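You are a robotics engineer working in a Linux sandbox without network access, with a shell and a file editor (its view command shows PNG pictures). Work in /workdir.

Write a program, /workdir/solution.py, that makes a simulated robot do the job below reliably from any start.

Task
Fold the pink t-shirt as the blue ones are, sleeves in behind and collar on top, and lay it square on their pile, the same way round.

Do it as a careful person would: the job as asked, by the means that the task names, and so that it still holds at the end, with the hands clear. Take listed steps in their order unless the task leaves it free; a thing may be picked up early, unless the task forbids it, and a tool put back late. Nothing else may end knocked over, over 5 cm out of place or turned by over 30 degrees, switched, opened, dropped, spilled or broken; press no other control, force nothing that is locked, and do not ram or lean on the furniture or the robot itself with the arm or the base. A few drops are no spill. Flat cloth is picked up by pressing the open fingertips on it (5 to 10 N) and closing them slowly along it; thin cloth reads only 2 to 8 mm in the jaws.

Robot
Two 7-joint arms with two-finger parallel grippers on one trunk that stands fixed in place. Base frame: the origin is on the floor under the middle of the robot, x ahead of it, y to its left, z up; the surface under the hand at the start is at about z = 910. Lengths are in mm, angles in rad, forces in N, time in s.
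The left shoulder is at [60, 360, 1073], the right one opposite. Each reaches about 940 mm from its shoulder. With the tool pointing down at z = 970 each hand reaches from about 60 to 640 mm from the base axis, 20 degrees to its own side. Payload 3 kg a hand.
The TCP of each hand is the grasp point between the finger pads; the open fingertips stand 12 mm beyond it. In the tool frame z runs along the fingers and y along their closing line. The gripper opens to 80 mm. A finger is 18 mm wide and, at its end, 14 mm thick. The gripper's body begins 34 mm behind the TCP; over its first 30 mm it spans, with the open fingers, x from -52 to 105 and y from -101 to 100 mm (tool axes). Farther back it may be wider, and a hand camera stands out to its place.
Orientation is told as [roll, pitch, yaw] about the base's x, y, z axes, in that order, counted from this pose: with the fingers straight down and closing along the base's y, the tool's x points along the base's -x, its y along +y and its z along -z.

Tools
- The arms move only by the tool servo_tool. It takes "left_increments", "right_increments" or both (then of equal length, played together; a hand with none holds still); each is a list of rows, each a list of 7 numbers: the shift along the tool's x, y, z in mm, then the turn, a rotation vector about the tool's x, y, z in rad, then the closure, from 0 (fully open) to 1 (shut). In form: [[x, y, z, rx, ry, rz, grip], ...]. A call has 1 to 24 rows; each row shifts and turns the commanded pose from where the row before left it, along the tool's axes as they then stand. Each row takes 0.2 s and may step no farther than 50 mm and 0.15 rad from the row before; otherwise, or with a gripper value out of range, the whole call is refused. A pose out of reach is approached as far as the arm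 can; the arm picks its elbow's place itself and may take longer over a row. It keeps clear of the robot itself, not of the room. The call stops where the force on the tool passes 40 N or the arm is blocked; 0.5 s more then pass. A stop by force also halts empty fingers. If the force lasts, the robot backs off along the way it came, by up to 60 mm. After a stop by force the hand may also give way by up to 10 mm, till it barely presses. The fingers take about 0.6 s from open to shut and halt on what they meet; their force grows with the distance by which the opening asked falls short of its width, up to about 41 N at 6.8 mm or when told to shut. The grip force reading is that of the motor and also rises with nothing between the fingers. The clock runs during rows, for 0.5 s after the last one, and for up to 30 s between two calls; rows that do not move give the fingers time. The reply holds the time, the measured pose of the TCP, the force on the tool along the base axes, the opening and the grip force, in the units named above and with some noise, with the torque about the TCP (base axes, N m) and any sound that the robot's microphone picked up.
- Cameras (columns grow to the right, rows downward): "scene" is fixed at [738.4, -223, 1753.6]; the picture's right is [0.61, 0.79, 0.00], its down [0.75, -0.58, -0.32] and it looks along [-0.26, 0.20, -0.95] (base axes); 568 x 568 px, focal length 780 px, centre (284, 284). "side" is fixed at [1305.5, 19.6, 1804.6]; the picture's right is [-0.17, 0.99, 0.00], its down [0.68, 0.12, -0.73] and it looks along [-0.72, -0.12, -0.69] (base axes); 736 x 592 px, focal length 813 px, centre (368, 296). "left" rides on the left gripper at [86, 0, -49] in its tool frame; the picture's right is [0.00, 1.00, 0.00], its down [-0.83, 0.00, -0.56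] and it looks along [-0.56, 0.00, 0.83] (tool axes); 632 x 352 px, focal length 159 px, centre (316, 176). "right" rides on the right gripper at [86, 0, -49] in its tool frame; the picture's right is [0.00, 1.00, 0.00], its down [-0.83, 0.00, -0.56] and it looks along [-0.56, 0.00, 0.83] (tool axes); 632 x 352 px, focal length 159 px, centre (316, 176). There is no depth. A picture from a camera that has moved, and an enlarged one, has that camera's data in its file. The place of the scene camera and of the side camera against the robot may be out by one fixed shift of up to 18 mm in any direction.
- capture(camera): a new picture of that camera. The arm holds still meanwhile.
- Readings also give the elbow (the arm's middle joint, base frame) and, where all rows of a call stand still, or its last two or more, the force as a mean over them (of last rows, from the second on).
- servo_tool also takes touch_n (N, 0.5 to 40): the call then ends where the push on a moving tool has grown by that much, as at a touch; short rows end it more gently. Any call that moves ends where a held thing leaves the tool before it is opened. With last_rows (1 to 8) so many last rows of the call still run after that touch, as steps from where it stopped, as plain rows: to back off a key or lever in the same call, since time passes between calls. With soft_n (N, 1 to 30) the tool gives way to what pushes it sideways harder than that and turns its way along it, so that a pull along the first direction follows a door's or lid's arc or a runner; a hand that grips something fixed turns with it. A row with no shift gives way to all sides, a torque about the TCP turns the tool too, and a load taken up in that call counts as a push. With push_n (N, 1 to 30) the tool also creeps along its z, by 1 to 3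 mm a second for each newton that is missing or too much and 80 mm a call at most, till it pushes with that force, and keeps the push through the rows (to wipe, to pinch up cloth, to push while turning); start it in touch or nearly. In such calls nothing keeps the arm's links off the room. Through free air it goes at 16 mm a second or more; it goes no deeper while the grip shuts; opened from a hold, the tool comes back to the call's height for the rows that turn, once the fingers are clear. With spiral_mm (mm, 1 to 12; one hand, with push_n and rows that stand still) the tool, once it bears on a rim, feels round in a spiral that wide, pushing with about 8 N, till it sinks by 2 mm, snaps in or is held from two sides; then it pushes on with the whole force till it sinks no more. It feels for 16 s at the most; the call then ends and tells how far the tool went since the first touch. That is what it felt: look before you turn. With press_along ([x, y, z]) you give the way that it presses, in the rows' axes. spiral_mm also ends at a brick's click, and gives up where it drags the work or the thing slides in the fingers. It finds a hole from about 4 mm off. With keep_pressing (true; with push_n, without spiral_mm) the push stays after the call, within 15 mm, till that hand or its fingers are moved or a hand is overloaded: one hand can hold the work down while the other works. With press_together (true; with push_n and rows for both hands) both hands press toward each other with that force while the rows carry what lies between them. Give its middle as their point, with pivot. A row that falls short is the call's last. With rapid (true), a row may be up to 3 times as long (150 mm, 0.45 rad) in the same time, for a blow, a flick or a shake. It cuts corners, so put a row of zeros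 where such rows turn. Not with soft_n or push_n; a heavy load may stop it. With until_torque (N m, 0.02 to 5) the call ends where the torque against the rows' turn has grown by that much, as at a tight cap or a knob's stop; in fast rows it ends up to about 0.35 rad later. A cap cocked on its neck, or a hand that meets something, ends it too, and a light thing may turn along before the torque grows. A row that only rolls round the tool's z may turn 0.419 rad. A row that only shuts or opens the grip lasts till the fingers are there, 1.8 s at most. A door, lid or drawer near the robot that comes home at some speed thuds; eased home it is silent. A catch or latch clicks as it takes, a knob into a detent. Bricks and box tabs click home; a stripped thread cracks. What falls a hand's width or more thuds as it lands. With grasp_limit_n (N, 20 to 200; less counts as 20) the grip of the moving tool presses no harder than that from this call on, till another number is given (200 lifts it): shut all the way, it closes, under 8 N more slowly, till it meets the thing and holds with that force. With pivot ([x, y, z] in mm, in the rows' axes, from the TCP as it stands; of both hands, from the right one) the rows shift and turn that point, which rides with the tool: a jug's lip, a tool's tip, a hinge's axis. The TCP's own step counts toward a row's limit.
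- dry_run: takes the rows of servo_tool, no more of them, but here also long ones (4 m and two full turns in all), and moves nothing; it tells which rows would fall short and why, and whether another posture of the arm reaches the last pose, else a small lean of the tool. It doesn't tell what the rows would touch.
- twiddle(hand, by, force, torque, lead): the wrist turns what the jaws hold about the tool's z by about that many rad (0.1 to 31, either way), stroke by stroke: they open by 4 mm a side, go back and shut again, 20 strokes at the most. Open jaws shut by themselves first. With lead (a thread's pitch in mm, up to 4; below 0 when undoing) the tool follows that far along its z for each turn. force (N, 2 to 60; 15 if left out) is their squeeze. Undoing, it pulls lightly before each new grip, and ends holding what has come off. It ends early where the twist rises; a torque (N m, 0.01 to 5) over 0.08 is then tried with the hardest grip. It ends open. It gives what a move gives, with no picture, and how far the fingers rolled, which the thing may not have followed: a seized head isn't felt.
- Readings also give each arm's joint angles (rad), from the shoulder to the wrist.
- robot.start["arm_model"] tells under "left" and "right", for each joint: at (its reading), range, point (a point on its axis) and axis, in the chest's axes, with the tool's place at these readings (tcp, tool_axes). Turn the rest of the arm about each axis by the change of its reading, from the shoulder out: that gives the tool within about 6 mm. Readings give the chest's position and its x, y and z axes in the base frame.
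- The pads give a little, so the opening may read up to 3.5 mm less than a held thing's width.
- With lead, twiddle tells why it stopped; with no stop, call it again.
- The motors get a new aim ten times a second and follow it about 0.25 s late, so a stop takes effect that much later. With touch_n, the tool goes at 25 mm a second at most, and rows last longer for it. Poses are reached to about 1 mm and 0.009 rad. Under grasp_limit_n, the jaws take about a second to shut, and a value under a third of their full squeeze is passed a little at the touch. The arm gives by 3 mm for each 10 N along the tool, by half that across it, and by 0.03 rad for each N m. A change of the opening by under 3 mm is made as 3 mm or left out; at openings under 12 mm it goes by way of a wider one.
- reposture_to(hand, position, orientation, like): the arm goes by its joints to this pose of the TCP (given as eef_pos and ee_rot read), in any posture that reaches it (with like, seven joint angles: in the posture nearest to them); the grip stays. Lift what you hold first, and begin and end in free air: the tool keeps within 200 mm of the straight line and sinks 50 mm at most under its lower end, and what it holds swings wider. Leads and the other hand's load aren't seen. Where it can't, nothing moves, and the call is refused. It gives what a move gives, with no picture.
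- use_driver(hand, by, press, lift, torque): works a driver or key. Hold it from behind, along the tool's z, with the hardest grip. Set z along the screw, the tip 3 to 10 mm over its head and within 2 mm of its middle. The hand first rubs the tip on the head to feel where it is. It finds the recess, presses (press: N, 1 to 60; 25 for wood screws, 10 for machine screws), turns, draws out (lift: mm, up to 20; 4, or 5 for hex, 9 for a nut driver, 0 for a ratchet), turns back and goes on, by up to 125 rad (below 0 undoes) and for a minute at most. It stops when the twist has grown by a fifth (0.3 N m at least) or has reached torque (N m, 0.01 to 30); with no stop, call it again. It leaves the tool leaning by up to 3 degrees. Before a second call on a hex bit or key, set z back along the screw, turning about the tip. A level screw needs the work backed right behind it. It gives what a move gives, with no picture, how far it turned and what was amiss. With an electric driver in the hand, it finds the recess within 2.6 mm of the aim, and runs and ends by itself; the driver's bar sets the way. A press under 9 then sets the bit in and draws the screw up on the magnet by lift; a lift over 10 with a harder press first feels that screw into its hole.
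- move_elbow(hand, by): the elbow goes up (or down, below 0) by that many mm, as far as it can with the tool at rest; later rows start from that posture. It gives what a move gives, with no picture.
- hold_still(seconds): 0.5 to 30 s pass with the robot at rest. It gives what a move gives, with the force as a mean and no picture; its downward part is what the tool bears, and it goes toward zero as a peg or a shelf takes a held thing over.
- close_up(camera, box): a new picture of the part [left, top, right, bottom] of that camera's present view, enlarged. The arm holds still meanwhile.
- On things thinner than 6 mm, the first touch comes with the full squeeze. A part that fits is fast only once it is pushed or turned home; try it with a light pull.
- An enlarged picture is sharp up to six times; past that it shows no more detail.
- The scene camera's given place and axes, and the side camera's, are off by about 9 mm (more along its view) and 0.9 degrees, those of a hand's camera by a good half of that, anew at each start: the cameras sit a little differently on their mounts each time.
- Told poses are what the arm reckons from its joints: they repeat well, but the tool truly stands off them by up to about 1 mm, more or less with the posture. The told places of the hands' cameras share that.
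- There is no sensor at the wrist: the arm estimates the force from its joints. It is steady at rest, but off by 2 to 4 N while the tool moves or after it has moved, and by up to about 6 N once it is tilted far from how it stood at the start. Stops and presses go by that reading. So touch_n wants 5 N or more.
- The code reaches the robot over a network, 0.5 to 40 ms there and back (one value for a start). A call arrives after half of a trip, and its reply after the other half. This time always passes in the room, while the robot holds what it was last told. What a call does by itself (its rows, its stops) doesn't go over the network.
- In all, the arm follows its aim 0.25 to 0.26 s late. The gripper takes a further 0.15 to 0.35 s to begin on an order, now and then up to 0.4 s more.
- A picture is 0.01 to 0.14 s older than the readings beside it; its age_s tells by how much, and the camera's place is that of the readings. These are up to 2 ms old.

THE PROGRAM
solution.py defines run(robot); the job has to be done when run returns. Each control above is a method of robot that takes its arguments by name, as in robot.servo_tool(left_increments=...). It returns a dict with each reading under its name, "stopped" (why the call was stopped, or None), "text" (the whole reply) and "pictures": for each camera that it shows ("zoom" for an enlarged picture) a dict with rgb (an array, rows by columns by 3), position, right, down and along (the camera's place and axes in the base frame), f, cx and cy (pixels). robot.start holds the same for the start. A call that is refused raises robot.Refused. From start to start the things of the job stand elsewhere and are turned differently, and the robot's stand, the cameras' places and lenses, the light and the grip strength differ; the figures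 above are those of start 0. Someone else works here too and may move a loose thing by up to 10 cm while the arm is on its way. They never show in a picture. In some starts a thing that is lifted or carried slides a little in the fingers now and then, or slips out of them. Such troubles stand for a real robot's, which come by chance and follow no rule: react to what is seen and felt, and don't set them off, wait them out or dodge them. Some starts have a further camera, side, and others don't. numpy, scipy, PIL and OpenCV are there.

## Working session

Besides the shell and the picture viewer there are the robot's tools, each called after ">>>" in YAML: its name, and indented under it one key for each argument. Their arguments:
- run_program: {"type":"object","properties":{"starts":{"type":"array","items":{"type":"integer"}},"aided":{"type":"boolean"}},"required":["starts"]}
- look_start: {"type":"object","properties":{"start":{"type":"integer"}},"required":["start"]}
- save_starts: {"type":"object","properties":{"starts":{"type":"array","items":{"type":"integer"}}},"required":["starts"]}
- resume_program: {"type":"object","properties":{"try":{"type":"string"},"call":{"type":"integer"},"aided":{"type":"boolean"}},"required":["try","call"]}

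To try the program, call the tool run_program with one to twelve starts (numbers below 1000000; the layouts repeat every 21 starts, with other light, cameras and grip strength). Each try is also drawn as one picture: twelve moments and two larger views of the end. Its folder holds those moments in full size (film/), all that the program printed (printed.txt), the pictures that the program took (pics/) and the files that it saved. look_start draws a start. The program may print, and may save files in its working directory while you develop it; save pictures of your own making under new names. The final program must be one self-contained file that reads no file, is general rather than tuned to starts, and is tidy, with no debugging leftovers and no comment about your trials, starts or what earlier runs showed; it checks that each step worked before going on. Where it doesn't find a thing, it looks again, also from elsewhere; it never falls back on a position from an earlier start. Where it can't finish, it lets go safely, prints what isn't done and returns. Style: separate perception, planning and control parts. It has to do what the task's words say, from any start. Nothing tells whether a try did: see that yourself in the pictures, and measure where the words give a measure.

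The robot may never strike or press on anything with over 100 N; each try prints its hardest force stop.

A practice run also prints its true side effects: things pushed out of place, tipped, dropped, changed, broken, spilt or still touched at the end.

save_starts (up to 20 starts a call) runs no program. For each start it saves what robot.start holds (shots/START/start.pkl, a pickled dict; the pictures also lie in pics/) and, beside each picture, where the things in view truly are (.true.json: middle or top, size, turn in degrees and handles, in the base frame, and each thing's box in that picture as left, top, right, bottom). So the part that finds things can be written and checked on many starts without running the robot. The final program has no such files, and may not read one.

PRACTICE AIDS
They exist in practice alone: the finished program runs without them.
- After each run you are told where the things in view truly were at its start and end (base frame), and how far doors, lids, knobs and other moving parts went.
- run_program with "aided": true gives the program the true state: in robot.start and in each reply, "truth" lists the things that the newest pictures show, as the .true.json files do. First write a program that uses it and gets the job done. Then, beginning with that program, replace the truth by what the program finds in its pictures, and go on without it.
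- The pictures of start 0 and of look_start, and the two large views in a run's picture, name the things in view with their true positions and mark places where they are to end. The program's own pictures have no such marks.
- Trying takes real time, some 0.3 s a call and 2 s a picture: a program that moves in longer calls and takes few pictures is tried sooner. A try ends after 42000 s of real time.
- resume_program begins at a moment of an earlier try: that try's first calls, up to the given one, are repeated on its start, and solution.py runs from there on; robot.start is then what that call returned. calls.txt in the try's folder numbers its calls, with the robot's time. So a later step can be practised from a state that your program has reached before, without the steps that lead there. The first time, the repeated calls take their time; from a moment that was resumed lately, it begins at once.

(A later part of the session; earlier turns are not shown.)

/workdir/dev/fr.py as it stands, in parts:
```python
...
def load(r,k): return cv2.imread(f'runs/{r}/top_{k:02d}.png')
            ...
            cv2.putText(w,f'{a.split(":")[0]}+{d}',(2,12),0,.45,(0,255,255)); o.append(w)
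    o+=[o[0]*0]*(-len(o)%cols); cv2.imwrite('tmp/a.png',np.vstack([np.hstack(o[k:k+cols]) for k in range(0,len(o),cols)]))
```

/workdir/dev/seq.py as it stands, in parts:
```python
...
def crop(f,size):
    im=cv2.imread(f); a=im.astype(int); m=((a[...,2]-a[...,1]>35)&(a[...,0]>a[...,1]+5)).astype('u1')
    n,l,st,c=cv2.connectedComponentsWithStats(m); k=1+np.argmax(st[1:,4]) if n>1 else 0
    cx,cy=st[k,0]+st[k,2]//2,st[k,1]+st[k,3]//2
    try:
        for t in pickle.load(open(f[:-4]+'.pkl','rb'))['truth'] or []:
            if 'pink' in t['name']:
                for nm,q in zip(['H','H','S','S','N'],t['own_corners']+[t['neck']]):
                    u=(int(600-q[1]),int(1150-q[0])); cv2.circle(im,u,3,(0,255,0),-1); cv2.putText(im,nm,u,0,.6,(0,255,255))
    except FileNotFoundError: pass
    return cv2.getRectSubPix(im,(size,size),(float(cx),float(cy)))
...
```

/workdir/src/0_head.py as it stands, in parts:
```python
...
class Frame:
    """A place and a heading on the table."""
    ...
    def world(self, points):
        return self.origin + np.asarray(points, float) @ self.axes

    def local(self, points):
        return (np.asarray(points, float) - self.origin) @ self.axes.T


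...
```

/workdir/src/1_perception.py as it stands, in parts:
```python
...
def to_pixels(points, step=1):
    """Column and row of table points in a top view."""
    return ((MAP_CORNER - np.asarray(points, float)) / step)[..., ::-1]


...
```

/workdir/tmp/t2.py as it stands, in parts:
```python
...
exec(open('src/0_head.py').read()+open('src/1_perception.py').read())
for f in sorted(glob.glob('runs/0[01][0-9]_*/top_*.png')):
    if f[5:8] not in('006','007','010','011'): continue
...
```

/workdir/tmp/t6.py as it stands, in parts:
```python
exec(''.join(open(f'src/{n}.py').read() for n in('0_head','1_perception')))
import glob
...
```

```bash
cd /workdir && cat > dev/end.py <<'E'
"""end.py RUN COLS SCALE [starts]: last top view in the pile's frame (collar up), with the pile's true box"""
import sys,pickle,glob,re
exec(''.join(open(f'src/{n}.py').read() for n in('0_head','1_perception')))
run,cols,sc=sys.argv[1],int(sys.argv[2]),float(sys.argv[3]); o=[]
ds=[f'runs/{run}_start{s}' for s in sys.argv[4:]] or sorted(glob.glob(f'runs/{run}_start*'),key=lambda d:int(d.split('start')[1]))
for d in ds:
    f=sorted(glob.glob(d+'/top_*.png'))[-1]; p=pickle.load(open(f[:-4]+'.pkl','rb')); F=Frame(*p['pile'][:2])
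    U,V=np.meshgrid(np.arange(150,-150,-sc),np.arange(170,-160,-sc)); P=to_pixels(F.world(np.dstack([V,U]))).astype('f4')
    w=cv2.remap(cv2.imread(f),P[...,0],P[...,1],1); px=lambda v,u:(int((150-u)/sc),int((170-v)/sc))
    for a in(1,-1):
        for b in(1,-1):
            x,y=px(114.5*a,94.5*b); cv2.line(w,(x,y),(x+15*b,y),(0,255,0),1); cv2.line(w,(x,y),(x,y+15*a),(0,255,0),1)
    t=[t for t in p['truth'] or [] if 'pink' in t['name']]
    if t:
        for nm,q in zip('HHSSN',t[0]['own_corners']+[t[0]['neck']]): cv2.putText(w,f'{nm}',px(*F.local(q[:2])),0,.35,(0,255,255))
    cv2.putText(w,d[5:].replace('_start','s')+(f" top {t[0]['top_z']:.0f}" if t else ''),(2,12),0,.45,(0,255,255)); o.append(w)
o+=[o[0]*0]*(-len(o)%cols); cv2.imwrite('tmp/a.png',np.vstack([np.hstack(o[k:k+cols]) for k in range(0,len(o),cols)]))
E
python3 dev/end.py 016 5 0.85 0 1 3 5 8 10 2 4 11 9
```

```text
(no output)
```

View /workdir/tmp/a.png

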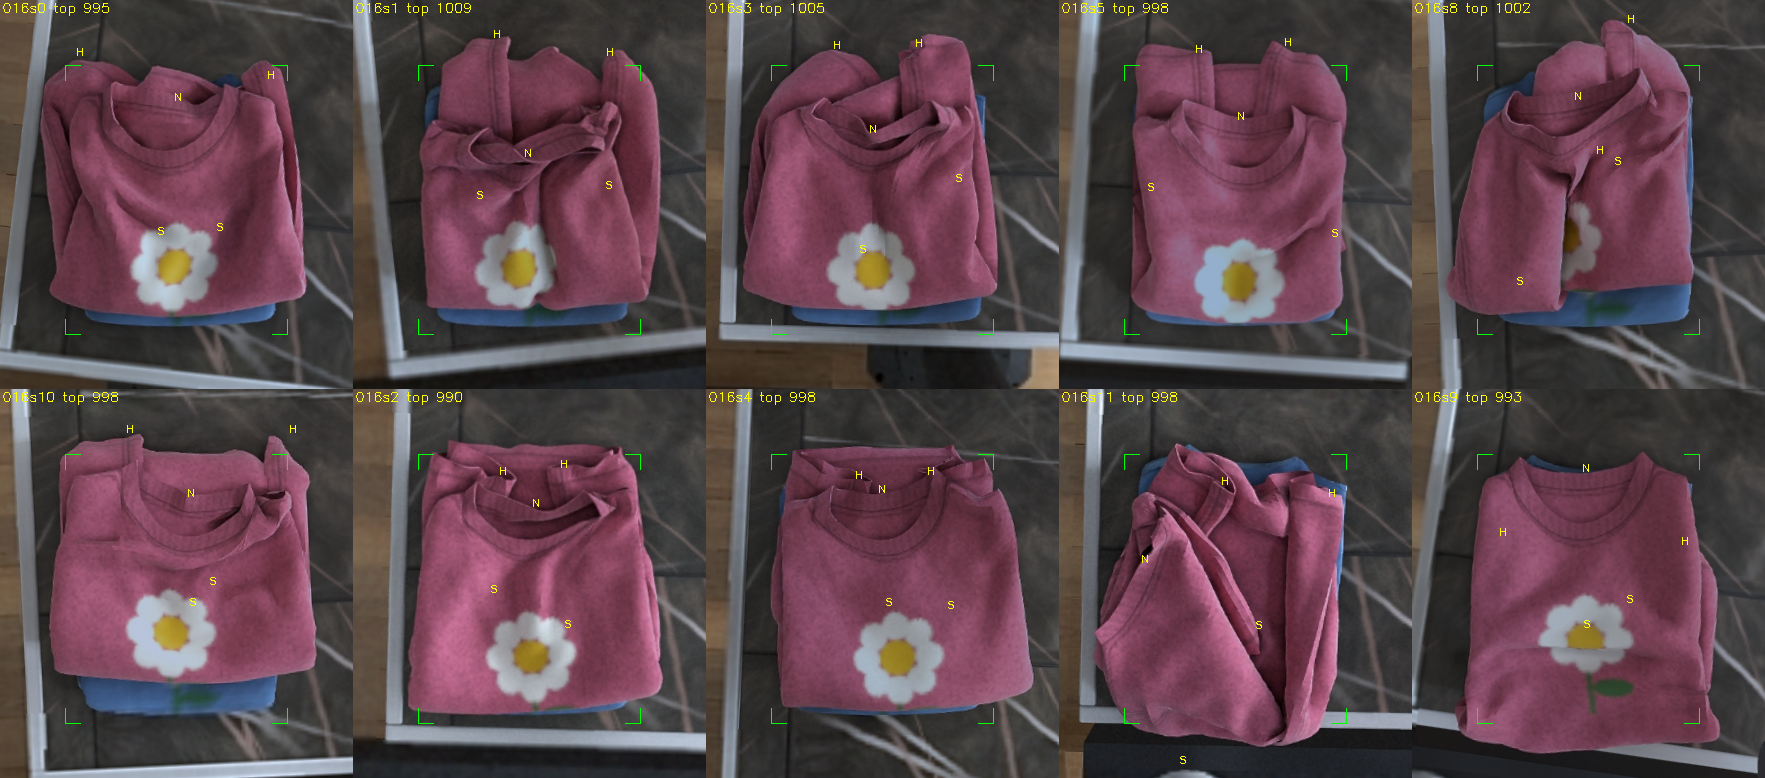

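```bash
cd /workdir && wc -l src/*.py dev/*.py && cat src/0_head.py src/4_job.py
```

```text
   131 src/0_head.py
   420 src/1_perception.py
   187 src/2_planning.py
   106 src/3_control.py
   312 src/4_job.py
    17 dev/e1.py
    29 dev/e2.py
    13 dev/e3.py
    28 dev/e4.py
    61 dev/e5.py
    16 dev/e6.py
    61 dev/e7.py
    27 dev/e8.py
    12 dev/e9.py
    17 dev/end.py
    23 dev/fr.py
    13 dev/geo.py
    44 dev/hook.py
    24 dev/kin.py
    68 dev/lib0.py
   162 dev/lib1.py
    96 dev/lib2.py
    43 dev/mock.py
    16 dev/mont.py
    20 dev/probe.py
    20 dev/seq.py
    18 dev/tops.py
    17 dev/var.py
  2001 total
"""Fold the pink t-shirt as the blue ones are and lay it on their pile.

The heap is opened by a sleeve, laid out from its shoulders and then from its
hem, so that it lies flat on its face. Both sides are folded in, the hem is
folded up to the shoulders, and the packet is turned over onto the pile.
Every step is checked in a top view from a hand camera.

Lengths are in mm and angles in rad, in the base frame. Places on the shirt
are (along, across): from the back of the neck toward the hem, and to the left.
"""
import itertools
from dataclasses import dataclass

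import cv2
import numpy as np
from scipy import ndimage
from scipy.optimize import least_squares
from scipy.spatial.transform import Rotation

HANDS = ("left", "right")
SIDE = {"left": 1, "right": -1}
OTHER = {"left": "right", "right": "left"}
UP = np.array([0.0, 0.0, 1.0])
NOMINAL_TABLE = 910.0

SHIRT_LENGTH = 417.0
NECK_TIP = 16.0
HALF_SHIRT = np.array([(0, 0), (-4, 25), (-NECK_TIP, 50), (-1, 75), (20, 130), (43, 180), (82, 243), (168, 203),
                       (162, 160), (SHIRT_LENGTH, 158)], float)
SHIRT = np.vstack([HALF_SHIRT, HALF_SHIRT[:0:-1] * [1, -1]])


class Setback(Exception):
    """A step did not work; the shirt has to be looked at afresh."""


class GiveUp(Exception):
    """The job cannot be finished."""


# ---------------------------------------------------------------- geometry

def unit(vector):
    return np.asarray(vector, float) / np.linalg.norm(vector)


def direction(angle):
    return np.array([np.cos(angle), np.sin(angle)])


def angle_of(vector):
    return np.arctan2(vector[1], vector[0])


def wrap(angle):
    return (angle + np.pi) % (2 * np.pi) - np.pi


def left_of(vector):
    return np.stack([-vector[..., 1], vector[..., 0]], -1)


def distance(a, b):
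    return np.linalg.norm(np.asarray(a) - b, axis=-1)


def at_height(point, z):
    return np.array([point[0], point[1], z], float)


def rotation(vector):
    return cv2.Rodrigues(np.array(vector, float))[0]


def resample(polygon, step):
    """Evenly spaced points round a closed polygon."""
    closed = np.vstack([polygon, polygon[:1]])
    run = np.r_[0, np.cumsum(distance(closed[1:], closed[:-1]))]
    marks = np.arange(0, run[-1], step)
    return np.column_stack([np.interp(marks, run, closed[:, k]) for k in (0, 1)])


@dataclass
class Frame:
    """A place and a heading on the table."""
    origin: np.ndarray
    heading: float

    @property
    def axes(self):
        ahead = direction(self.heading)
        return np.array([ahead, left_of(ahead)])

    def at(self, along, across=0.0):
        return self.world([along, across])

    def world(self, points):
        return self.origin + np.asarray(points, float) @ self.axes

    def local(self, points):
        return (np.asarray(points, float) - self.origin) @ self.axes.T


def orientation(roll, pitch, yaw):
    return Rotation.from_euler("xyz", [roll, pitch, yaw]).as_matrix() @ np.diag([-1.0, 1.0, -1.0])


def tool(camera_side, tilt=0.0):
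    """Fingers down, camera toward the given heading; a tilt swings the tips that way."""
    return orientation(0, tilt, camera_side - np.pi)


def camera_side(axes):
    """Heading of the camera side of a tool that points roughly down."""
    hinge = np.cross(axes[:, 2], -UP)
    size = np.linalg.norm(hinge)
    if size > 1e-9:
        axes = rotation(hinge / size * np.arctan2(size, -axes[2, 2])) @ axes
    return angle_of(axes[:, 0])


def blend(hand, first, last, share):
    """An orientation between two others, turning the way that the wrist allows."""
    middle = -0.9 * SIDE[hand]
    yaws = [middle + wrap(camera_side(axes) - np.pi - middle) for axes in (first, last)]
    leans = [Rotation.from_matrix(axes @ orientation(0, 0, yaw).T).as_rotvec()
             for axes, yaw in zip((first, last), yaws)]
    lean = leans[0] + (leans[1] - leans[0]) * share
    return rotation(lean) @ orientation(0, 0, yaws[0] + (yaws[1] - yaws[0]) * share)


# --------------------------------------------------------------------- job

TUNE = dict(shoulder=135, body=370, hem_half=84, sleeve_half=88, carry='T2', roll=0.1, bite=42, anchored=1, push=7, hem_at=30, gap=70, sweep=40)


class Job:
    def __init__(self, robot):
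        self.arms = Arms(robot)
        self.table = NOMINAL_TABLE
        self.pile = self.pile_top = self.room = self.place = None
        self.shirt_at = np.array([600.0, -100.0])

    # Looking

    def survey_room(self):
        """Calibrate the hand cameras on the table's pattern, and find the pile and the free room."""
        pictures = [Picture(hand, self.arms.robot.start["pictures"][hand], np.zeros(6)) for hand in HANDS]
        for x, y, z, side, tilt in ((520, 275, 1180, np.pi / 2, 0.2), (470, 240, 1150, 0.3, 0.1), (480, 210, 1300, 0, 0.5)):
            self.arms.move({hand: Pose(np.array([x, y * SIDE[hand] - 60.0, z]), tool(side * SIDE[hand], tilt))
                            for hand in HANDS}, step=90)
            pictures += [self.arms.picture(hand) for hand in HANDS]
        self.arms.mounts, self.table = calibrate(pictures)
        self.pile_top = pile_height(pictures, self.table) or self.table + 35
        self.look_at_pile()
        cardboard = np.any([cardboard_pixels(top_view([picture], self.table)) for picture in pictures[:2] + pictures[-2:]], 0)
        self.room = Room(find_table_edge(top_view(pictures[-1:], self.table), self.pile), self.pile, cardboard)
        self.place = self.room.work_place()

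    def look(self, hand, point, pixels, z):
        """A sharp top view of the cloth of one colour, taken from above it, or None if none is seen."""
        for _ in range(2):
            self.arms.move({hand: plan_lookout(hand, point, self.table + 470), OTHER[hand]: parking(OTHER[hand])}, step=90)
            wide = self.arms.picture(hand)
            cloth = find_cloth(top_view([wide], z), pixels)
            if cloth is None:
                return None
            point = cloth.centre
            if distance(plan_lookout(hand, point, self.table + 470).position, self.arms.pose(hand).position) < 70:
                break
        size, tile = np.array(wide.rgb.shape[1::-1]), np.array([158, 88])
        seen = wide.project(cloth.outline, z)
        low, high = np.clip(seen.min(0) - 8, 0, size - tile), np.clip(seen.max(0) + 8 - tile, 0, size - tile)
        counts = np.ceil(np.maximum(high - low, 0) / (tile - 6)).astype(int) + 1
        starts = [np.linspace(low[k], high[k], counts[k]).astype(int) for k in (0, 1)]
        tiles = [self.arms.picture(hand, (*corner, *(corner + tile))) for corner in itertools.product(*starts)]
        return top_view([wide] + tiles, z)

    def look_at_pile(self):
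        expected = [self.pile.frame.origin] if self.pile else []
        for point in expected + [(500, 200), (600, 0), (600, 400)]:
            view = self.look("left", point, blue_pixels, self.pile_top - 5)
            pile = None if view is None else find_pile(view)
            if pile and 150 < pile.width < 230 and 190 < pile.length < 270:
                self.pile = pile
                return
        raise GiveUp("the pile of blue t-shirts was not found")

    def look_at_shirt(self, z=None):
        for point in (self.shirt_at, (600, -100), (600, -450), (550, 250)):
            hand = "left" if point[1] > 60 else "right"
            view = self.look(hand, point, pink_pixels, z or self.table + 5)
            cloth = None if view is None else find_cloth(view, pink_pixels)
            if cloth:
                self.shirt_at = cloth.centre
                return cloth
        raise GiveUp("the pink t-shirt was not found")

    # Spreading

    def take(self, pinches, opening=48, drift=(0.0, 0.0), push=7):
        self.arms.hover(pinches, opening)
        self.arms.pinch(pinches, drift, push)

    def let_go(self):
        """Lay whatever is still held down on the work place, and open the hands."""
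        holding = [hand for hand in HANDS if self.arms.holds(hand) and self.arms.pose(hand).position[2] > self.table + 70]
        if holding:
            spots = {hand: self.place.at(130, 120 * SIDE[hand] * (len(holding) - 1)) for hand in holding}
            self.arms.move({hand: reaching_out(hand, at_height(spot, self.table + 60), self.arms.pose(hand).axes)
                            for hand, spot in spots.items()})
            self.shirt_at = self.place.at(150)
        closed = [hand for hand in HANDS if self.arms.grip[hand] > 0.7]
        if closed:
            self.arms.release(closed)

    def drag(self, hand, pinch, goal):
        self.take({hand: pinch}, 52)
        start, way = pinch.position[:2], unit((goal.position - pinch.position)[:2])
        self.arms.carry({hand: [Pose(at_height(start + 20 * way, self.table + 40)),
                                Pose(at_height(goal.position, self.table + 40), goal.axes),
                                Pose(at_height(goal.position, self.table + 20))]})
        self.arms.release([hand])
        self.shirt_at = self.shirt_at + (goal.position - pinch.position)[:2] / 2

    def open_heap(self, cloth):
        for corner in rank_corners(cloth):
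            pull = plan_pull(cloth, corner, self.room, self.table)
            if pull:
                return self.drag(*pull)
        raise GiveUp("no corner of the pink t-shirt is in reach")

    def take_edge(self, cloth, holds, closings, insets):
        """Pinch the outline at two indices, one with each hand; if one is too far, fetch it and return None."""
        order = sorted((0, 1), key=lambda k: -cloth.point(holds[k])[1])
        line = angle_of(cloth.point(holds[order[0]]) - cloth.point(holds[order[1]]))
        pinches = {}
        for hand, k in zip(HANDS, order):
            spot = cloth.point(holds[k]) + insets[k]
            outside = line if hand == "left" else line + np.pi
            pinches[hand] = plan_pinch(hand, spot, closings[k], self.table, camera=outside, lean=-0.08)
            if pinches[hand] is None:
                fetch = plan_fetch(cloth, holds[k], hand, self.table)
                if fetch is None:
                    raise GiveUp("the pink t-shirt is out of reach")
                return self.drag(*fetch)
        self.take(pinches)
        return pinches

    def lift(self, carry, toward, along, z):
        first = {hand: Pose(self.arms.pose(hand).position + at_height(30 * toward, 80)) for hand in HANDS}
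        self.arms.carry({hand: [first[hand], *route] for hand, route in carry.through((along, z)).items()})

    def lay_from_shoulders(self, cloth, holds, heading):
        inward = direction(heading)
        pinches = self.take_edge(cloth, holds, [heading] * 2, [12 * inward] * 2)
        if pinches is None:
            return False
        carry, z = Carry(pinches, self.place), self.table
        self.lift(carry, inward, 110, z + 490)
        self.arms.carry(carry.through((370, z + 490), (372, z + 450), (340, z + 340), (270, z + 220), (190, z + 120)), step=140)
        self.arms.carry(carry.through((75, z + 50), (15, z + 22)))
        self.arms.release(HANDS)
        self.shirt_at = self.place.at(170)
        return True

    def lay_from_hem(self, cloth, hem):
        across = unit(cloth.point(hem[1]) - cloth.point(hem[0]))
        inward = left_of(across)
        insets = [14 * inward + 14 * across, 14 * inward - 14 * across]
        pinches = self.take_edge(cloth, hem, [angle_of(inset) for inset in insets], insets)
        if pinches is None:
            return
        width = distance(*(pinch.position for pinch in pinches.values()))
        carry, z = Carry(pinches, self.place, width + 10), self.table
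        self.lift(carry, inward, 270, z + 490)
        self.arms.carry(carry.through((20, z + 490), (40, z + 360), (110, z + 240), (190, z + 140)), step=140)
        self.arms.carry(Carry(pinches, self.place, width).through((340, z + 55), (398, z + 22)))
        self.arms.release(HANDS)
        self.shirt_at = self.place.at(200)

    def spread(self):
        """Work on the shirt until it lies flat on its face. Laying it from one end smooths the other end."""
        laid = []
        for _ in range(10):
            cloth = self.look_at_shirt()
            fit, hem, collar = ShirtFit(cloth), find_hem(cloth), find_collar(cloth)
            is_open = cloth.area > 95000 and not cloth.shows_print()
            if is_open and fit.collar_is_flat and fit.body_is_flat and fit.sleeve_reach > 188:
                return cloth, fit.frame
            try:
                by_hem = laid[-1:] == ["shoulders"] or (laid[-2:] != ["hem"] * 2 and (fit.body_is_flat or not collar))
                if is_open and by_hem and (hem or laid):
                    self.lay_from_hem(cloth, hem or far_corners(cloth, self.place))
                    laid.append("hem")
                elif collar:
                    holds = [collar[1] - TUNE["shoulder"], collar[1] + TUNE["shoulder"]]
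                    laid += ["shoulders"] * self.lay_from_shoulders(cloth, holds, collar[0].heading)
                elif is_open and laid:
                    holds = [cloth.nearest(fit.frame.at(20, across)) for across in (-125, 125)]
                    laid += ["shoulders"] * self.lay_from_shoulders(cloth, holds, fit.frame.heading)
                else:
                    self.open_heap(cloth)
                    laid = []
            except Setback as reason:
                log("SETBACK", reason)
                self.let_go()
        raise GiveUp("the pink t-shirt could not be spread out")

    # Folding

    def flip_edge(self, frame, side, edge, half_width, bite=36):
        """Pinch the cloth's side at a point of its outline and turn it over a line along the shirt."""
        outward = SIDE[side] * frame.axes[1]
        opening = bite + 8
        spot, anchor = edge - (bite - opening / 2) * outward, edge - bite * outward
        flap = SIDE[side] * frame.local(anchor)[1] - half_width - 4
        goal = anchor - (2 * flap - 4) * outward
        options = [(hand, plan_pinch(hand, spot, angle_of(outward), self.table, onward=[goal - 30 * outward])) for hand in (side, OTHER[side])]
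        options = [option for option in options if option[1]]
        if not options:
            raise GiveUp("side out of reach")
        hand, pinch = min(options, key=lambda option: 0.1 * abs(option[1].axes[:2, 1] @ frame.axes[0]) + round(option[1].axes[2, 2], 2))
        self.take({hand: pinch}, opening, -(opening / 2 - 2) * outward)
        arc = plan_arc(self.arms.pose(hand).position, at_height(goal, self.table + 30), max(0.5 * flap, 22))
        self.arms.carry({hand: [Pose(point) for point in arc]}, step=30)
        self.arms.release([hand], -40 * outward)

    def fold_body(self, cloth, frame, side):
        reach = edge_offsets(cloth, frame, [TUNE["body"]])[side][0]
        self.flip_edge(frame, side, frame.at(TUNE["body"], SIDE[side] * reach), TUNE["hem_half"])

    def fold_sleeve(self, cloth, frame, side):
        local = frame.local(cloth.outline) * [1, SIDE[side]]
        tip = np.where(local[:, 0] < 190, local @ [-0.35, 1], -np.inf).argmax()
        self.flip_edge(frame, side, frame.at(local[tip, 0] + 8, SIDE[side] * local[tip, 1]), TUNE["sleeve_half"])

    def pinch_end(self, cloth, frame, end, bite, half_gap, roll, anchored=1, push=7):
        """Pinch the collar end (0) or the far end (1) with both hands; gives the pinches and where along the frame they hold."""
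        outward = (2 * end - 1) * frame.axes[0]
        ends = end_offsets(cloth, frame, [0.0])
        stations = np.array([ends[0][0] + 40, ends[0][0] + 60] if end == 0 else [ends[1][0] - 40, ends[1][0] - 20])
        edges = edge_offsets(cloth, frame, stations)
        middle = np.clip(np.mean(edges["left"] - edges["right"]) / 2, -10, 10) * end
        across = [middle + half_gap, middle - half_gap]
        rims = end_offsets(cloth, frame, across)[end]
        opening = min(bite + 10, 80)
        spots = {hand: frame.at(rim, u) - (bite - opening / 2) * outward for hand, rim, u in zip(HANDS, rims, across)}
        pinches = plan_close_pinches(spots, frame.heading, self.table)
        if pinches is None:
            raise GiveUp("end out of reach")
        hinge = at_height(left_of(outward), 0)
        rolled = {hand: Pose(pose.position + 4 * UP, rotation(hinge * roll) @ pose.axes) for hand, pose in pinches.items()}
        self.take(rolled, opening, -anchored * (opening / 2 - 3) * outward, push)
        return pinches, rims.mean() - (2 * end - 1) * bite

    def fold_in_half(self, cloth, frame):
        pinches, anchor = self.pinch_end(cloth, frame, 1, 40, 66, 0.1)
        goals = Carry(pinches, frame).through((TUNE["hem_at"] + 44, self.table + 40))
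        routes = {}
        for hand, pinch in pinches.items():
            arc = plan_arc(self.arms.pose(hand).position, goals[hand][0].position, 115)
            routes[hand] = [reaching_out(hand, point, blend(hand, pinch.axes, goals[hand][0].axes, k / len(arc))) for k, point in enumerate(arc, 1)]
        self.arms.carry(routes, step=30)
        self.arms.release(HANDS, -35 * frame.axes[0])
        self.shirt_at = frame.at(110)

    def put_on_pile(self, cloth, frame):
        by_collar = TUNE["carry"] == "T1"
        end = int(not by_collar)
        ends = frame.local(cloth.outline)[:, 0]
        pinches, anchor = self.pinch_end(cloth, frame, end, TUNE["bite"], TUNE["gap"], TUNE["roll"], TUNE["anchored"], TUNE["push"])
        snap(self)
        other = ends.min() if end else ends.max()
        hang, way = abs(other - anchor), np.sign(other - anchor)
        carry = Carry(pinches, frame)
        self.arms.carry(carry.through((anchor + way * 25, self.table + 90)), step=25)
        snap(self)
        self.arms.carry(carry.through((anchor + way * 0.7 * hang, self.table + hang + 10), (anchor + way * 0.8 * hang, self.pile_top + hang + 60)), step=25)
        snap(self)
        carry, z = Carry(pinches, self.pile.frame), self.pile_top
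        way = 1 if by_collar else -1
        first = -way * (np.ptp(ends) / 2 + 12)
        self.arms.carry(carry.through((first, z + hang + 60)), step=25)
        self.arms.robot.hold_still(seconds=1.0)
        snap(self)
        turns = np.linspace(0, np.pi / 2, 7)
        self.arms.carry(carry.through(*[(first + way * (hang + 6) * np.sin(t), z + 36 + (hang - 15) * np.cos(t)) for t in turns]), step=25)
        snap(self)
        self.arms.release(HANDS, way * TUNE["sweep"] * self.pile.frame.axes[0])

    def fold_onto_pile(self, cloth, frame):
        hem = end_offsets(cloth, frame, [-40, 0, 40])[1].mean()
        pinches, anchor = self.pinch_end(cloth, frame, 0, TUNE["bite"], TUNE["gap"], TUNE["roll"], TUNE["anchored"], TUNE["push"])
        snap(self)
        hang, z = hem - anchor, self.pile_top + FINGERTIP
        self.arms.carry(Carry(pinches, frame).through((anchor + 25, self.table + 90), (anchor + 130, self.table + 300), (anchor + 160, z + hang + 30)), step=25)
        carry = Carry(pinches, self.pile.frame)
        neck = self.pile.length / 2 - NECK_TIP
        touch = neck - TUNE["hem_at"]
        self.arms.carry(carry.through((touch + 20, z + hang + 25)), step=25)
        self.arms.robot.hold_still(seconds=1.0)
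        snap(self)
        half = (hem - TUNE["hem_at"]) / 2
        self.arms.carry(carry.through((touch - 10, z + hang - 8), (touch - 60, z + hang - 45)), step=15)
        snap(self)
        self.arms.carry(carry.through((touch - half - 10, z + hang - half + 15)), step=25)
        snap(self)
        start, last = np.array([touch - half - 10, z + hang - half + 15]), np.array([neck - anchor - 8, z + 30])
        self.arms.carry(carry.through(start + (last - start) * [0.35, 0.15], start + (last - start) * [0.75, 0.55], last), step=20)
        snap(self)
        self.arms.release(HANDS, TUNE["sweep"] * self.pile.frame.axes[0])

    def run(self):
        self.survey_room()
        cloth, frame = self.spread()
        for step in (self.fold_body, self.fold_sleeve):
            for side in HANDS:
                for _ in range(2):
                    try:
                        step(cloth, frame, side)
                        break
                    except Setback as reason:
                        log("SETBACK", reason)
                        self.let_go()
                        cloth = self.look_at_shirt()
            cloth = self.look_at_shirt()
        if TUNE["carry"] == "T2":
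            self.fold_onto_pile(cloth, frame)
        else:
            self.fold_in_half(cloth, frame)
            cloth = self.look_at_shirt(self.table + 12)
            self.put_on_pile(cloth, frame)
        self.shirt_at = self.pile.frame.origin
        self.look_at_shirt(self.pile_top + 12)
        snap(self)


def run(robot):
    try:
        Job(robot).run()
    except (GiveUp, Setback) as reason:
        print("Not done:", reason)
```

```bash
cd /workdir && cat src/2_planning.py src/3_control.py
```

```text
# ---------------------------------------------------------------- planning

SHOULDERS = {hand: np.array([60.0, 360.0 * side, 1073.0]) for hand, side in SIDE.items()}
UPPER_ARM, FOREARM, WRIST_OFFSET, WRIST_TO_TCP = 326.6, 392.8, 88.0, 207.0
CAMERA_ON_TOOL = np.array([86.0, 0.0, -49.0])
FINGERTIP = 12.0
HOVER = 80.0
TILTS = sorted(np.arange(-0.36, 0.61, 0.03), key=abs)
CLOSE_TILT = {"left": -0.24, "right": -0.13}


@dataclass
class Pose:
    """A goal for a hand; what is left out stays as it is."""
    position: np.ndarray = None
    axes: np.ndarray = None
    grip: float = None


def posture(hand, position, axes):
    """How far the wrist is from the shoulder at this pose, and how far the last joint is turned."""
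    fingers = axes[:, 2]
    flange = position - WRIST_TO_TCP * fingers - SHOULDERS[hand]
    forearm = flange
    for _ in range(4):
        offset = unit(forearm - (forearm @ fingers) * fingers)
        wrist = flange - WRIST_OFFSET * offset
        span = np.linalg.norm(wrist)
        bend = np.arccos(np.clip((FOREARM ** 2 + span ** 2 - UPPER_ARM ** 2) / (2 * FOREARM * span), -1, 1))
        slope = np.arcsin(wrist[2] / span) - bend + 0.212
        forearm = at_height(unit(wrist[:2]) * np.cos(slope), np.sin(slope))
    return span, SIDE[hand] * np.arctan2(np.cross(offset, axes[:, 0]) @ fingers, -offset @ axes[:, 0])


def in_reach(hand, position, axes):
    span, roll = posture(hand, position, axes)
    return 215 < span < 705 and abs(wrap(roll + 0.8)) < 2.7


def can_pinch(hand, point, axes, surface):
    position = at_height(point, surface + FINGERTIP)
    return in_reach(hand, position, axes) and in_reach(hand, position - HOVER * axes[:, 2], axes)


def reaching_out(hand, position, axes, span=685):
    """The pose with the fingers swung away from the shoulder as far as the reach demands."""
    hinge = np.cross(unit(at_height(position - SHOULDERS[hand], 0)), UP)
    for swing in np.arange(0, 1.2, 0.03):
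        swung = rotation(hinge * swing) @ axes
        if posture(hand, position, swung)[0] < span:
            break
    return Pose(position, swung)


def plan_pinch(hand, point, closing, surface, camera=None, lean=0.0, onward=()):
    """A pose to pinch at a point, closing about along a heading, or None if it or an onward point is out of reach."""
    options = []
    for turn, flip in itertools.product((0, 0.25, -0.25, 0.5, -0.5), (1, -1)):
        side = closing + turn + flip * np.pi / 2
        if camera is None or np.cos(side - camera) > -0.2:
            options += [(abs(tilt - lean) + 0.5 * abs(turn) - 0.1 * np.cos(side), side, tilt) for tilt in TILTS]
    for _, side, tilt in sorted(options):
        if all(can_pinch(hand, spot, tool(side, tilt), surface) for spot in (point, *onward)):
            return Pose(at_height(point, surface + FINGERTIP), tool(side, tilt))
    return None


def plan_close_pinches(points, closing, surface):
    """Poses for two hands side by side, cameras outward and wrists leaning apart, or None."""
    line = points["left"] - points["right"]
    options = []
    for turn in (0, 0.15, -0.15, 0.3, -0.3, 0.45, -0.45, 0.6, -0.6):
        sides = {hand: closing + turn + side * np.pi / 2 for hand, side in SIDE.items()}
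        gap = line @ direction(sides["left"])
        tilts = [[tilt for tilt in TILTS if can_pinch(hand, points[hand], tool(sides[hand], tilt), surface)]
                 for hand in HANDS]
        options += [(left ** 2 + 1.5 * right ** 2 + turn ** 2, tool(sides["left"], left), tool(sides["right"], right))
                    for left, right in itertools.product(*tilts) if gap > 112 and gap - 280 * (left + right) > 232]
    if not options:
        return None
    best = min(options, key=lambda option: option[0])
    return {hand: Pose(at_height(points[hand], surface + FINGERTIP), axes) for hand, axes in zip(HANDS, best[1:])}


def plan_lookout(hand, point, height):
    """A pose that puts the hand's camera as nearly above a point as the arm allows."""
    axes = tool(0, 0.55)
    camera = at_height(point, height)
    camera[0] = max(camera[0], 500)
    while posture(hand, camera - axes @ CAMERA_ON_TOOL, axes)[0] > 685:
        camera[:2] += 10 * unit(SHOULDERS[hand][:2] - camera[:2])
    return Pose(camera - axes @ CAMERA_ON_TOOL, axes, 0.0)


def parking(hand):
    return Pose(np.array([430.0, 430.0 * SIDE[hand] - 90, 1250.0]), tool(SIDE[hand] * np.pi / 2))


def plan_arc(start, end, rise):
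    """Points of half an ellipse from one place over to another."""
    turns = np.linspace(0, np.pi, 11)[1:]
    return [start + (end - start) * (1 - np.cos(turn)) / 2 + UP * rise * np.sin(turn) for turn in turns]


class Room:
    """The free part of the table."""

    def __init__(self, edge, pile, cardboard):
        self.edge = edge
        taken = cv2.fillConvexPoly(np.zeros(MAP_SHAPE, np.uint8), to_pixels(pile.corners()).astype(np.int32), 1)
        from_pile = cv2.distanceTransform(1 - taken, cv2.DIST_L2, 5)
        from_cardboard = cv2.distanceTransform((~cardboard).astype(np.uint8), cv2.DIST_L2, 5)
        self.space = np.minimum(from_pile - 35, from_cardboard)
        self.left_limit = pile.corners()[:, 1].max()

    def clearance(self, points):
        points = np.asarray(points, float).reshape(-1, 2)
        on_table = np.minimum(self.edge.local(points)[:, 0], self.left_limit - points[:, 1])
        return np.minimum(on_table, sample(self.space, points))

    def work_place(self):
        """Where the shirt is best laid out: clear of everything and within both hands' reach."""
        rim = resample(SHIRT, 25)
        needs = [("left", (410, 70), 790), ("right", (410, -70), 790), ("left", (20, 70), 770),
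                 ("left", (400, 140), 830), ("right", (400, -140), 830)]
        places = []
        for heading, ahead, y in itertools.product(np.arange(0.2, 0.71, 0.05), range(36, 200, 6), range(-450, 60, 10)):
            frame = Frame(self.edge.at(ahead, y - self.edge.origin[1]), heading)
            cramped = max(0.0, 14 - self.clearance(frame.world(rim)).min())
            far = [distance(frame.world(place), SHOULDERS[hand][:2]) - reach for hand, place, reach in needs]
            places.append((4 * cramped + max(max(far), -40) + 60 * abs(heading - 0.4) + 0.05 * abs(y + 150), frame))
        return min(places, key=lambda place: place[0])[1]


def plan_pull(cloth, corner, room, surface):
    """Hand, pinch and goal for dragging a corner out of a heap onto free table, or None."""
    tip = cloth.point(corner)
    outward = cloth.outward(corner, 20)
    spot = tip - 22 * outward
    away = angle_of(tip - cloth.centre)
    goals = [(abs(room.edge.local(goal)[0] - 190) + 2 * (355 - length), goal)
             for length in (355, 300, 245) for turn in np.arange(-0.9, 0.91, 0.1)
             for goal in [cloth.centre + length * direction(away + turn)]
             if distance(goal, tip) > 90 and room.clearance(np.linspace(spot, goal, 12)[3:]).min() > 25]
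    for hand in sorted(HANDS, key=lambda hand: distance(spot, SHOULDERS[hand][:2])):
        pinch = plan_pinch(hand, spot, angle_of(outward), surface)
        for _, goal in sorted(goals, key=lambda item: item[0]) if pinch else []:
            turn = np.clip(wrap(angle_of(goal - spot) - angle_of(outward)), -0.9, 0.9)
            axes = tool(camera_side(pinch.axes) + turn)
            if can_pinch(hand, goal, axes, surface):
                return hand, pinch, Pose(at_height(goal, surface), axes)
    return None


def plan_fetch(cloth, index, hand, surface):
    """Hand, pinch and goal for dragging a part of the outline to where the given hand gets at it."""
    wanted = cloth.point(index)
    toward = unit(np.array([380.0, 300.0 * SIDE[hand]]) - wanted)
    length = np.clip(1.15 * (distance(wanted, SHOULDERS[hand][:2]) - 750), 60, 260)
    leading = max((1, -1), key=lambda way: cloth.point(index + 50 * way) @ toward)
    for offset, helper in itertools.product(range(50, 500, 30), (OTHER[hand], hand)):
        outward = cloth.outward(index + leading * offset)
        spot = cloth.point(index + leading * offset) - 12 * outward
        pinch = plan_pinch(helper, spot, angle_of(outward), surface)
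        if pinch:
            return helper, pinch, reaching_out(helper, at_height(spot + length * toward, surface), pinch.axes)
    return None


class Carry:
    """Poses for two hands that hold an edge of the cloth stretched across a frame."""

    def __init__(self, pinches, frame, width=None):
        line = (pinches["left"].position - pinches["right"].position)[:2]
        self.frame, self.width = frame, width or np.linalg.norm(line)
        turn = frame.heading - (angle_of(line) - np.pi / 2)
        if self.width < 200:
            self.axes = {hand: tool(frame.heading + side * np.pi / 2, CLOSE_TILT[hand]) for hand, side in SIDE.items()}
        else:
            self.axes = {hand: tool(camera_side(pose.axes) + turn) for hand, pose in pinches.items()}

    def through(self, *stations):
        """Goals for both hands, from pairs of the distance along the frame and the height."""
        return {hand: [reaching_out(hand, at_height(self.frame.at(along, side * self.width / 2), z), self.axes[hand])
                       for along, z in stations] for hand, side in SIDE.items()}


# ----------------------------------------------------------------- control

class Arms:
    """Moves, pinches and pictures."""

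    def __init__(self, robot):
        self.robot = robot
        self.state = robot.start
        self.grip = {hand: 0.0 for hand in HANDS}
        self.mounts = {hand: np.zeros(6) for hand in HANDS}

    def pose(self, hand):
        position = np.array(self.state[hand + "_eef_pos"], float)
        return Pose(position, orientation(*self.state[hand + "_ee_rot"]), self.grip[hand])

    def holds(self, hand):
        return self.grip[hand] > 0.9 and self.state[hand + "_width"] > 0.8

    def picture(self, hand, box=None):
        if box is None:
            data = self.robot.capture(camera=hand)["pictures"][hand]
        else:
            data = self.robot.close_up(camera=hand, box=[int(edge) for edge in box])["pictures"]["zoom"]
        return Picture(hand, data, self.mounts[hand])

    def follow(self, tracks, **options):
        """Run through one pose a row for each hand."""
        for first in range(0, max(map(len, tracks.values())), 24):
            rows = {}
            for hand, track in tracks.items():
                part = track[first:first + 24]
                rows[hand + "_increments"] = [
                    [*map(float, before.axes.T @ (after.position - before.position)),
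                     *map(float, Rotation.from_matrix(before.axes.T @ after.axes).as_rotvec()), float(after.grip)]
                    for before, after in zip([self.pose(hand)] + part, part)]
                self.grip[hand] = part[-1].grip
            self.state = self.robot.servo_tool(**rows, **options)
            if self.state["stopped"]:
                raise Setback(f"a move was stopped: {self.state['stopped']}")
            if any(distance(self.pose(hand).position, track[first:first + 24][-1].position) > 35 for hand, track in tracks.items()):
                raise Setback("a move fell short")

    def move(self, goals, step=45.0, **options):
        """Move the hands together, in straight lines through their goals, by at most step a row."""
        turn_step = 0.13
        if step > 45:
            turn_step, options = min(0.4, step / 300), dict(options, rapid=True)
        routes = {hand: route if isinstance(route, list) else [route] for hand, route in goals.items()}
        tracks = {hand: [self.pose(hand)] for hand in routes}
        for stage in zip(*routes.values()):
            legs, count = {}, 1
            for hand, goal in zip(routes, stage):
                start = tracks[hand][-1]
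                end = Pose(**{name: getattr(start, name) if value is None else value for name, value in vars(goal).items()})
                turns = [blend(hand, start.axes, end.axes, share) for share in np.linspace(0, 1, 5)]
                turn = 4 * max(Rotation.from_matrix(a.T @ b).magnitude() for a, b in zip(turns, turns[1:]))
                count = max(count, int(np.ceil(max(distance(start.position, end.position) / step, turn / turn_step))))
                legs[hand] = start, end
            for hand, (start, end) in legs.items():
                tracks[hand] += [Pose(start.position + (end.position - start.position) * share,
                                      blend(hand, start.axes, end.axes, share),
                                      start.grip + (end.grip - start.grip) * share)
                                 for share in np.arange(1, count + 1) / count]
        self.follow({hand: track[1:] for hand, track in tracks.items()}, **options)

    def carry(self, goals, step=45.0):
        """Move with cloth in the fingers, and check that it is still there."""
        self.move(goals, step)
        if not all(self.holds(hand) for hand in goals):
            raise Setback("the cloth slipped out of the fingers")

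    def hover(self, pinches, opening):
        """Bring the open hands over their pinches from above; an idle hand gets out of the way."""
        grip = 1 - opening / 80
        above = {hand: Pose(pose.position - HOVER * pose.axes[:, 2], pose.axes, grip) for hand, pose in pinches.items()}
        routes = {hand: [parking(hand)] * 2 for hand in HANDS}
        for hand, pose in above.items():
            aside = [0, 50 * SIDE[hand] * (len(pinches) - 1), 70]
            routes[hand] = [reaching_out(hand, pose.position + aside, pose.axes), pose]
        self.move(routes, step=90)

    def pinch(self, pinches, drift=(0.0, 0.0), push=7):
        """From the hover, press the open fingertips on the cloth and close them while the hands drift."""
        self.move({hand: Pose(pose.position + 8 * UP, pose.axes) for hand, pose in pinches.items()}, step=25)
        self.follow({hand: [self.pose(hand)] * 3 for hand in pinches}, push_n=push)
        tracks = {}
        for hand in pinches:
            now = self.pose(hand)
            shares = np.minimum(np.arange(1, 12) / 8, 1)
            # A hair of motion keeps each row to its usual length.
            tracks[hand] = [Pose(now.position + at_height(drift, 0) * max(0, min(1, (k - 1) / 8)) + 0.8 * (k % 2) * now.axes[:, 0],
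                                 now.axes, now.grip + (1 - now.grip) * share) for k, share in enumerate(shares, 1)]
        self.follow(tracks, push_n=push)
        if not all(self.holds(hand) for hand in pinches):
            raise Setback("the fingers closed on nothing")

    def release(self, hands, sweep=(0.0, 0.0)):
        """Open the fingers, brush the edge that they held flat by the sweep, and rise."""
        routes = {}
        for hand in hands:
            now = self.pose(hand)
            wobble = [Pose(now.position + 0.8 * k * now.axes[:, 0], grip=0.6) for k in (1, 0, 1, 0)]
            swept = now.position + at_height(sweep, 0.1 * np.linalg.norm(sweep))
            way = ((now.position + swept) / 2, swept, swept - 45 * now.axes[:, 2], swept - 90 * now.axes[:, 2])
            routes[hand] = wobble + [reaching_out(hand, point, now.axes, 703) for point in way]
        self.move(routes)
```

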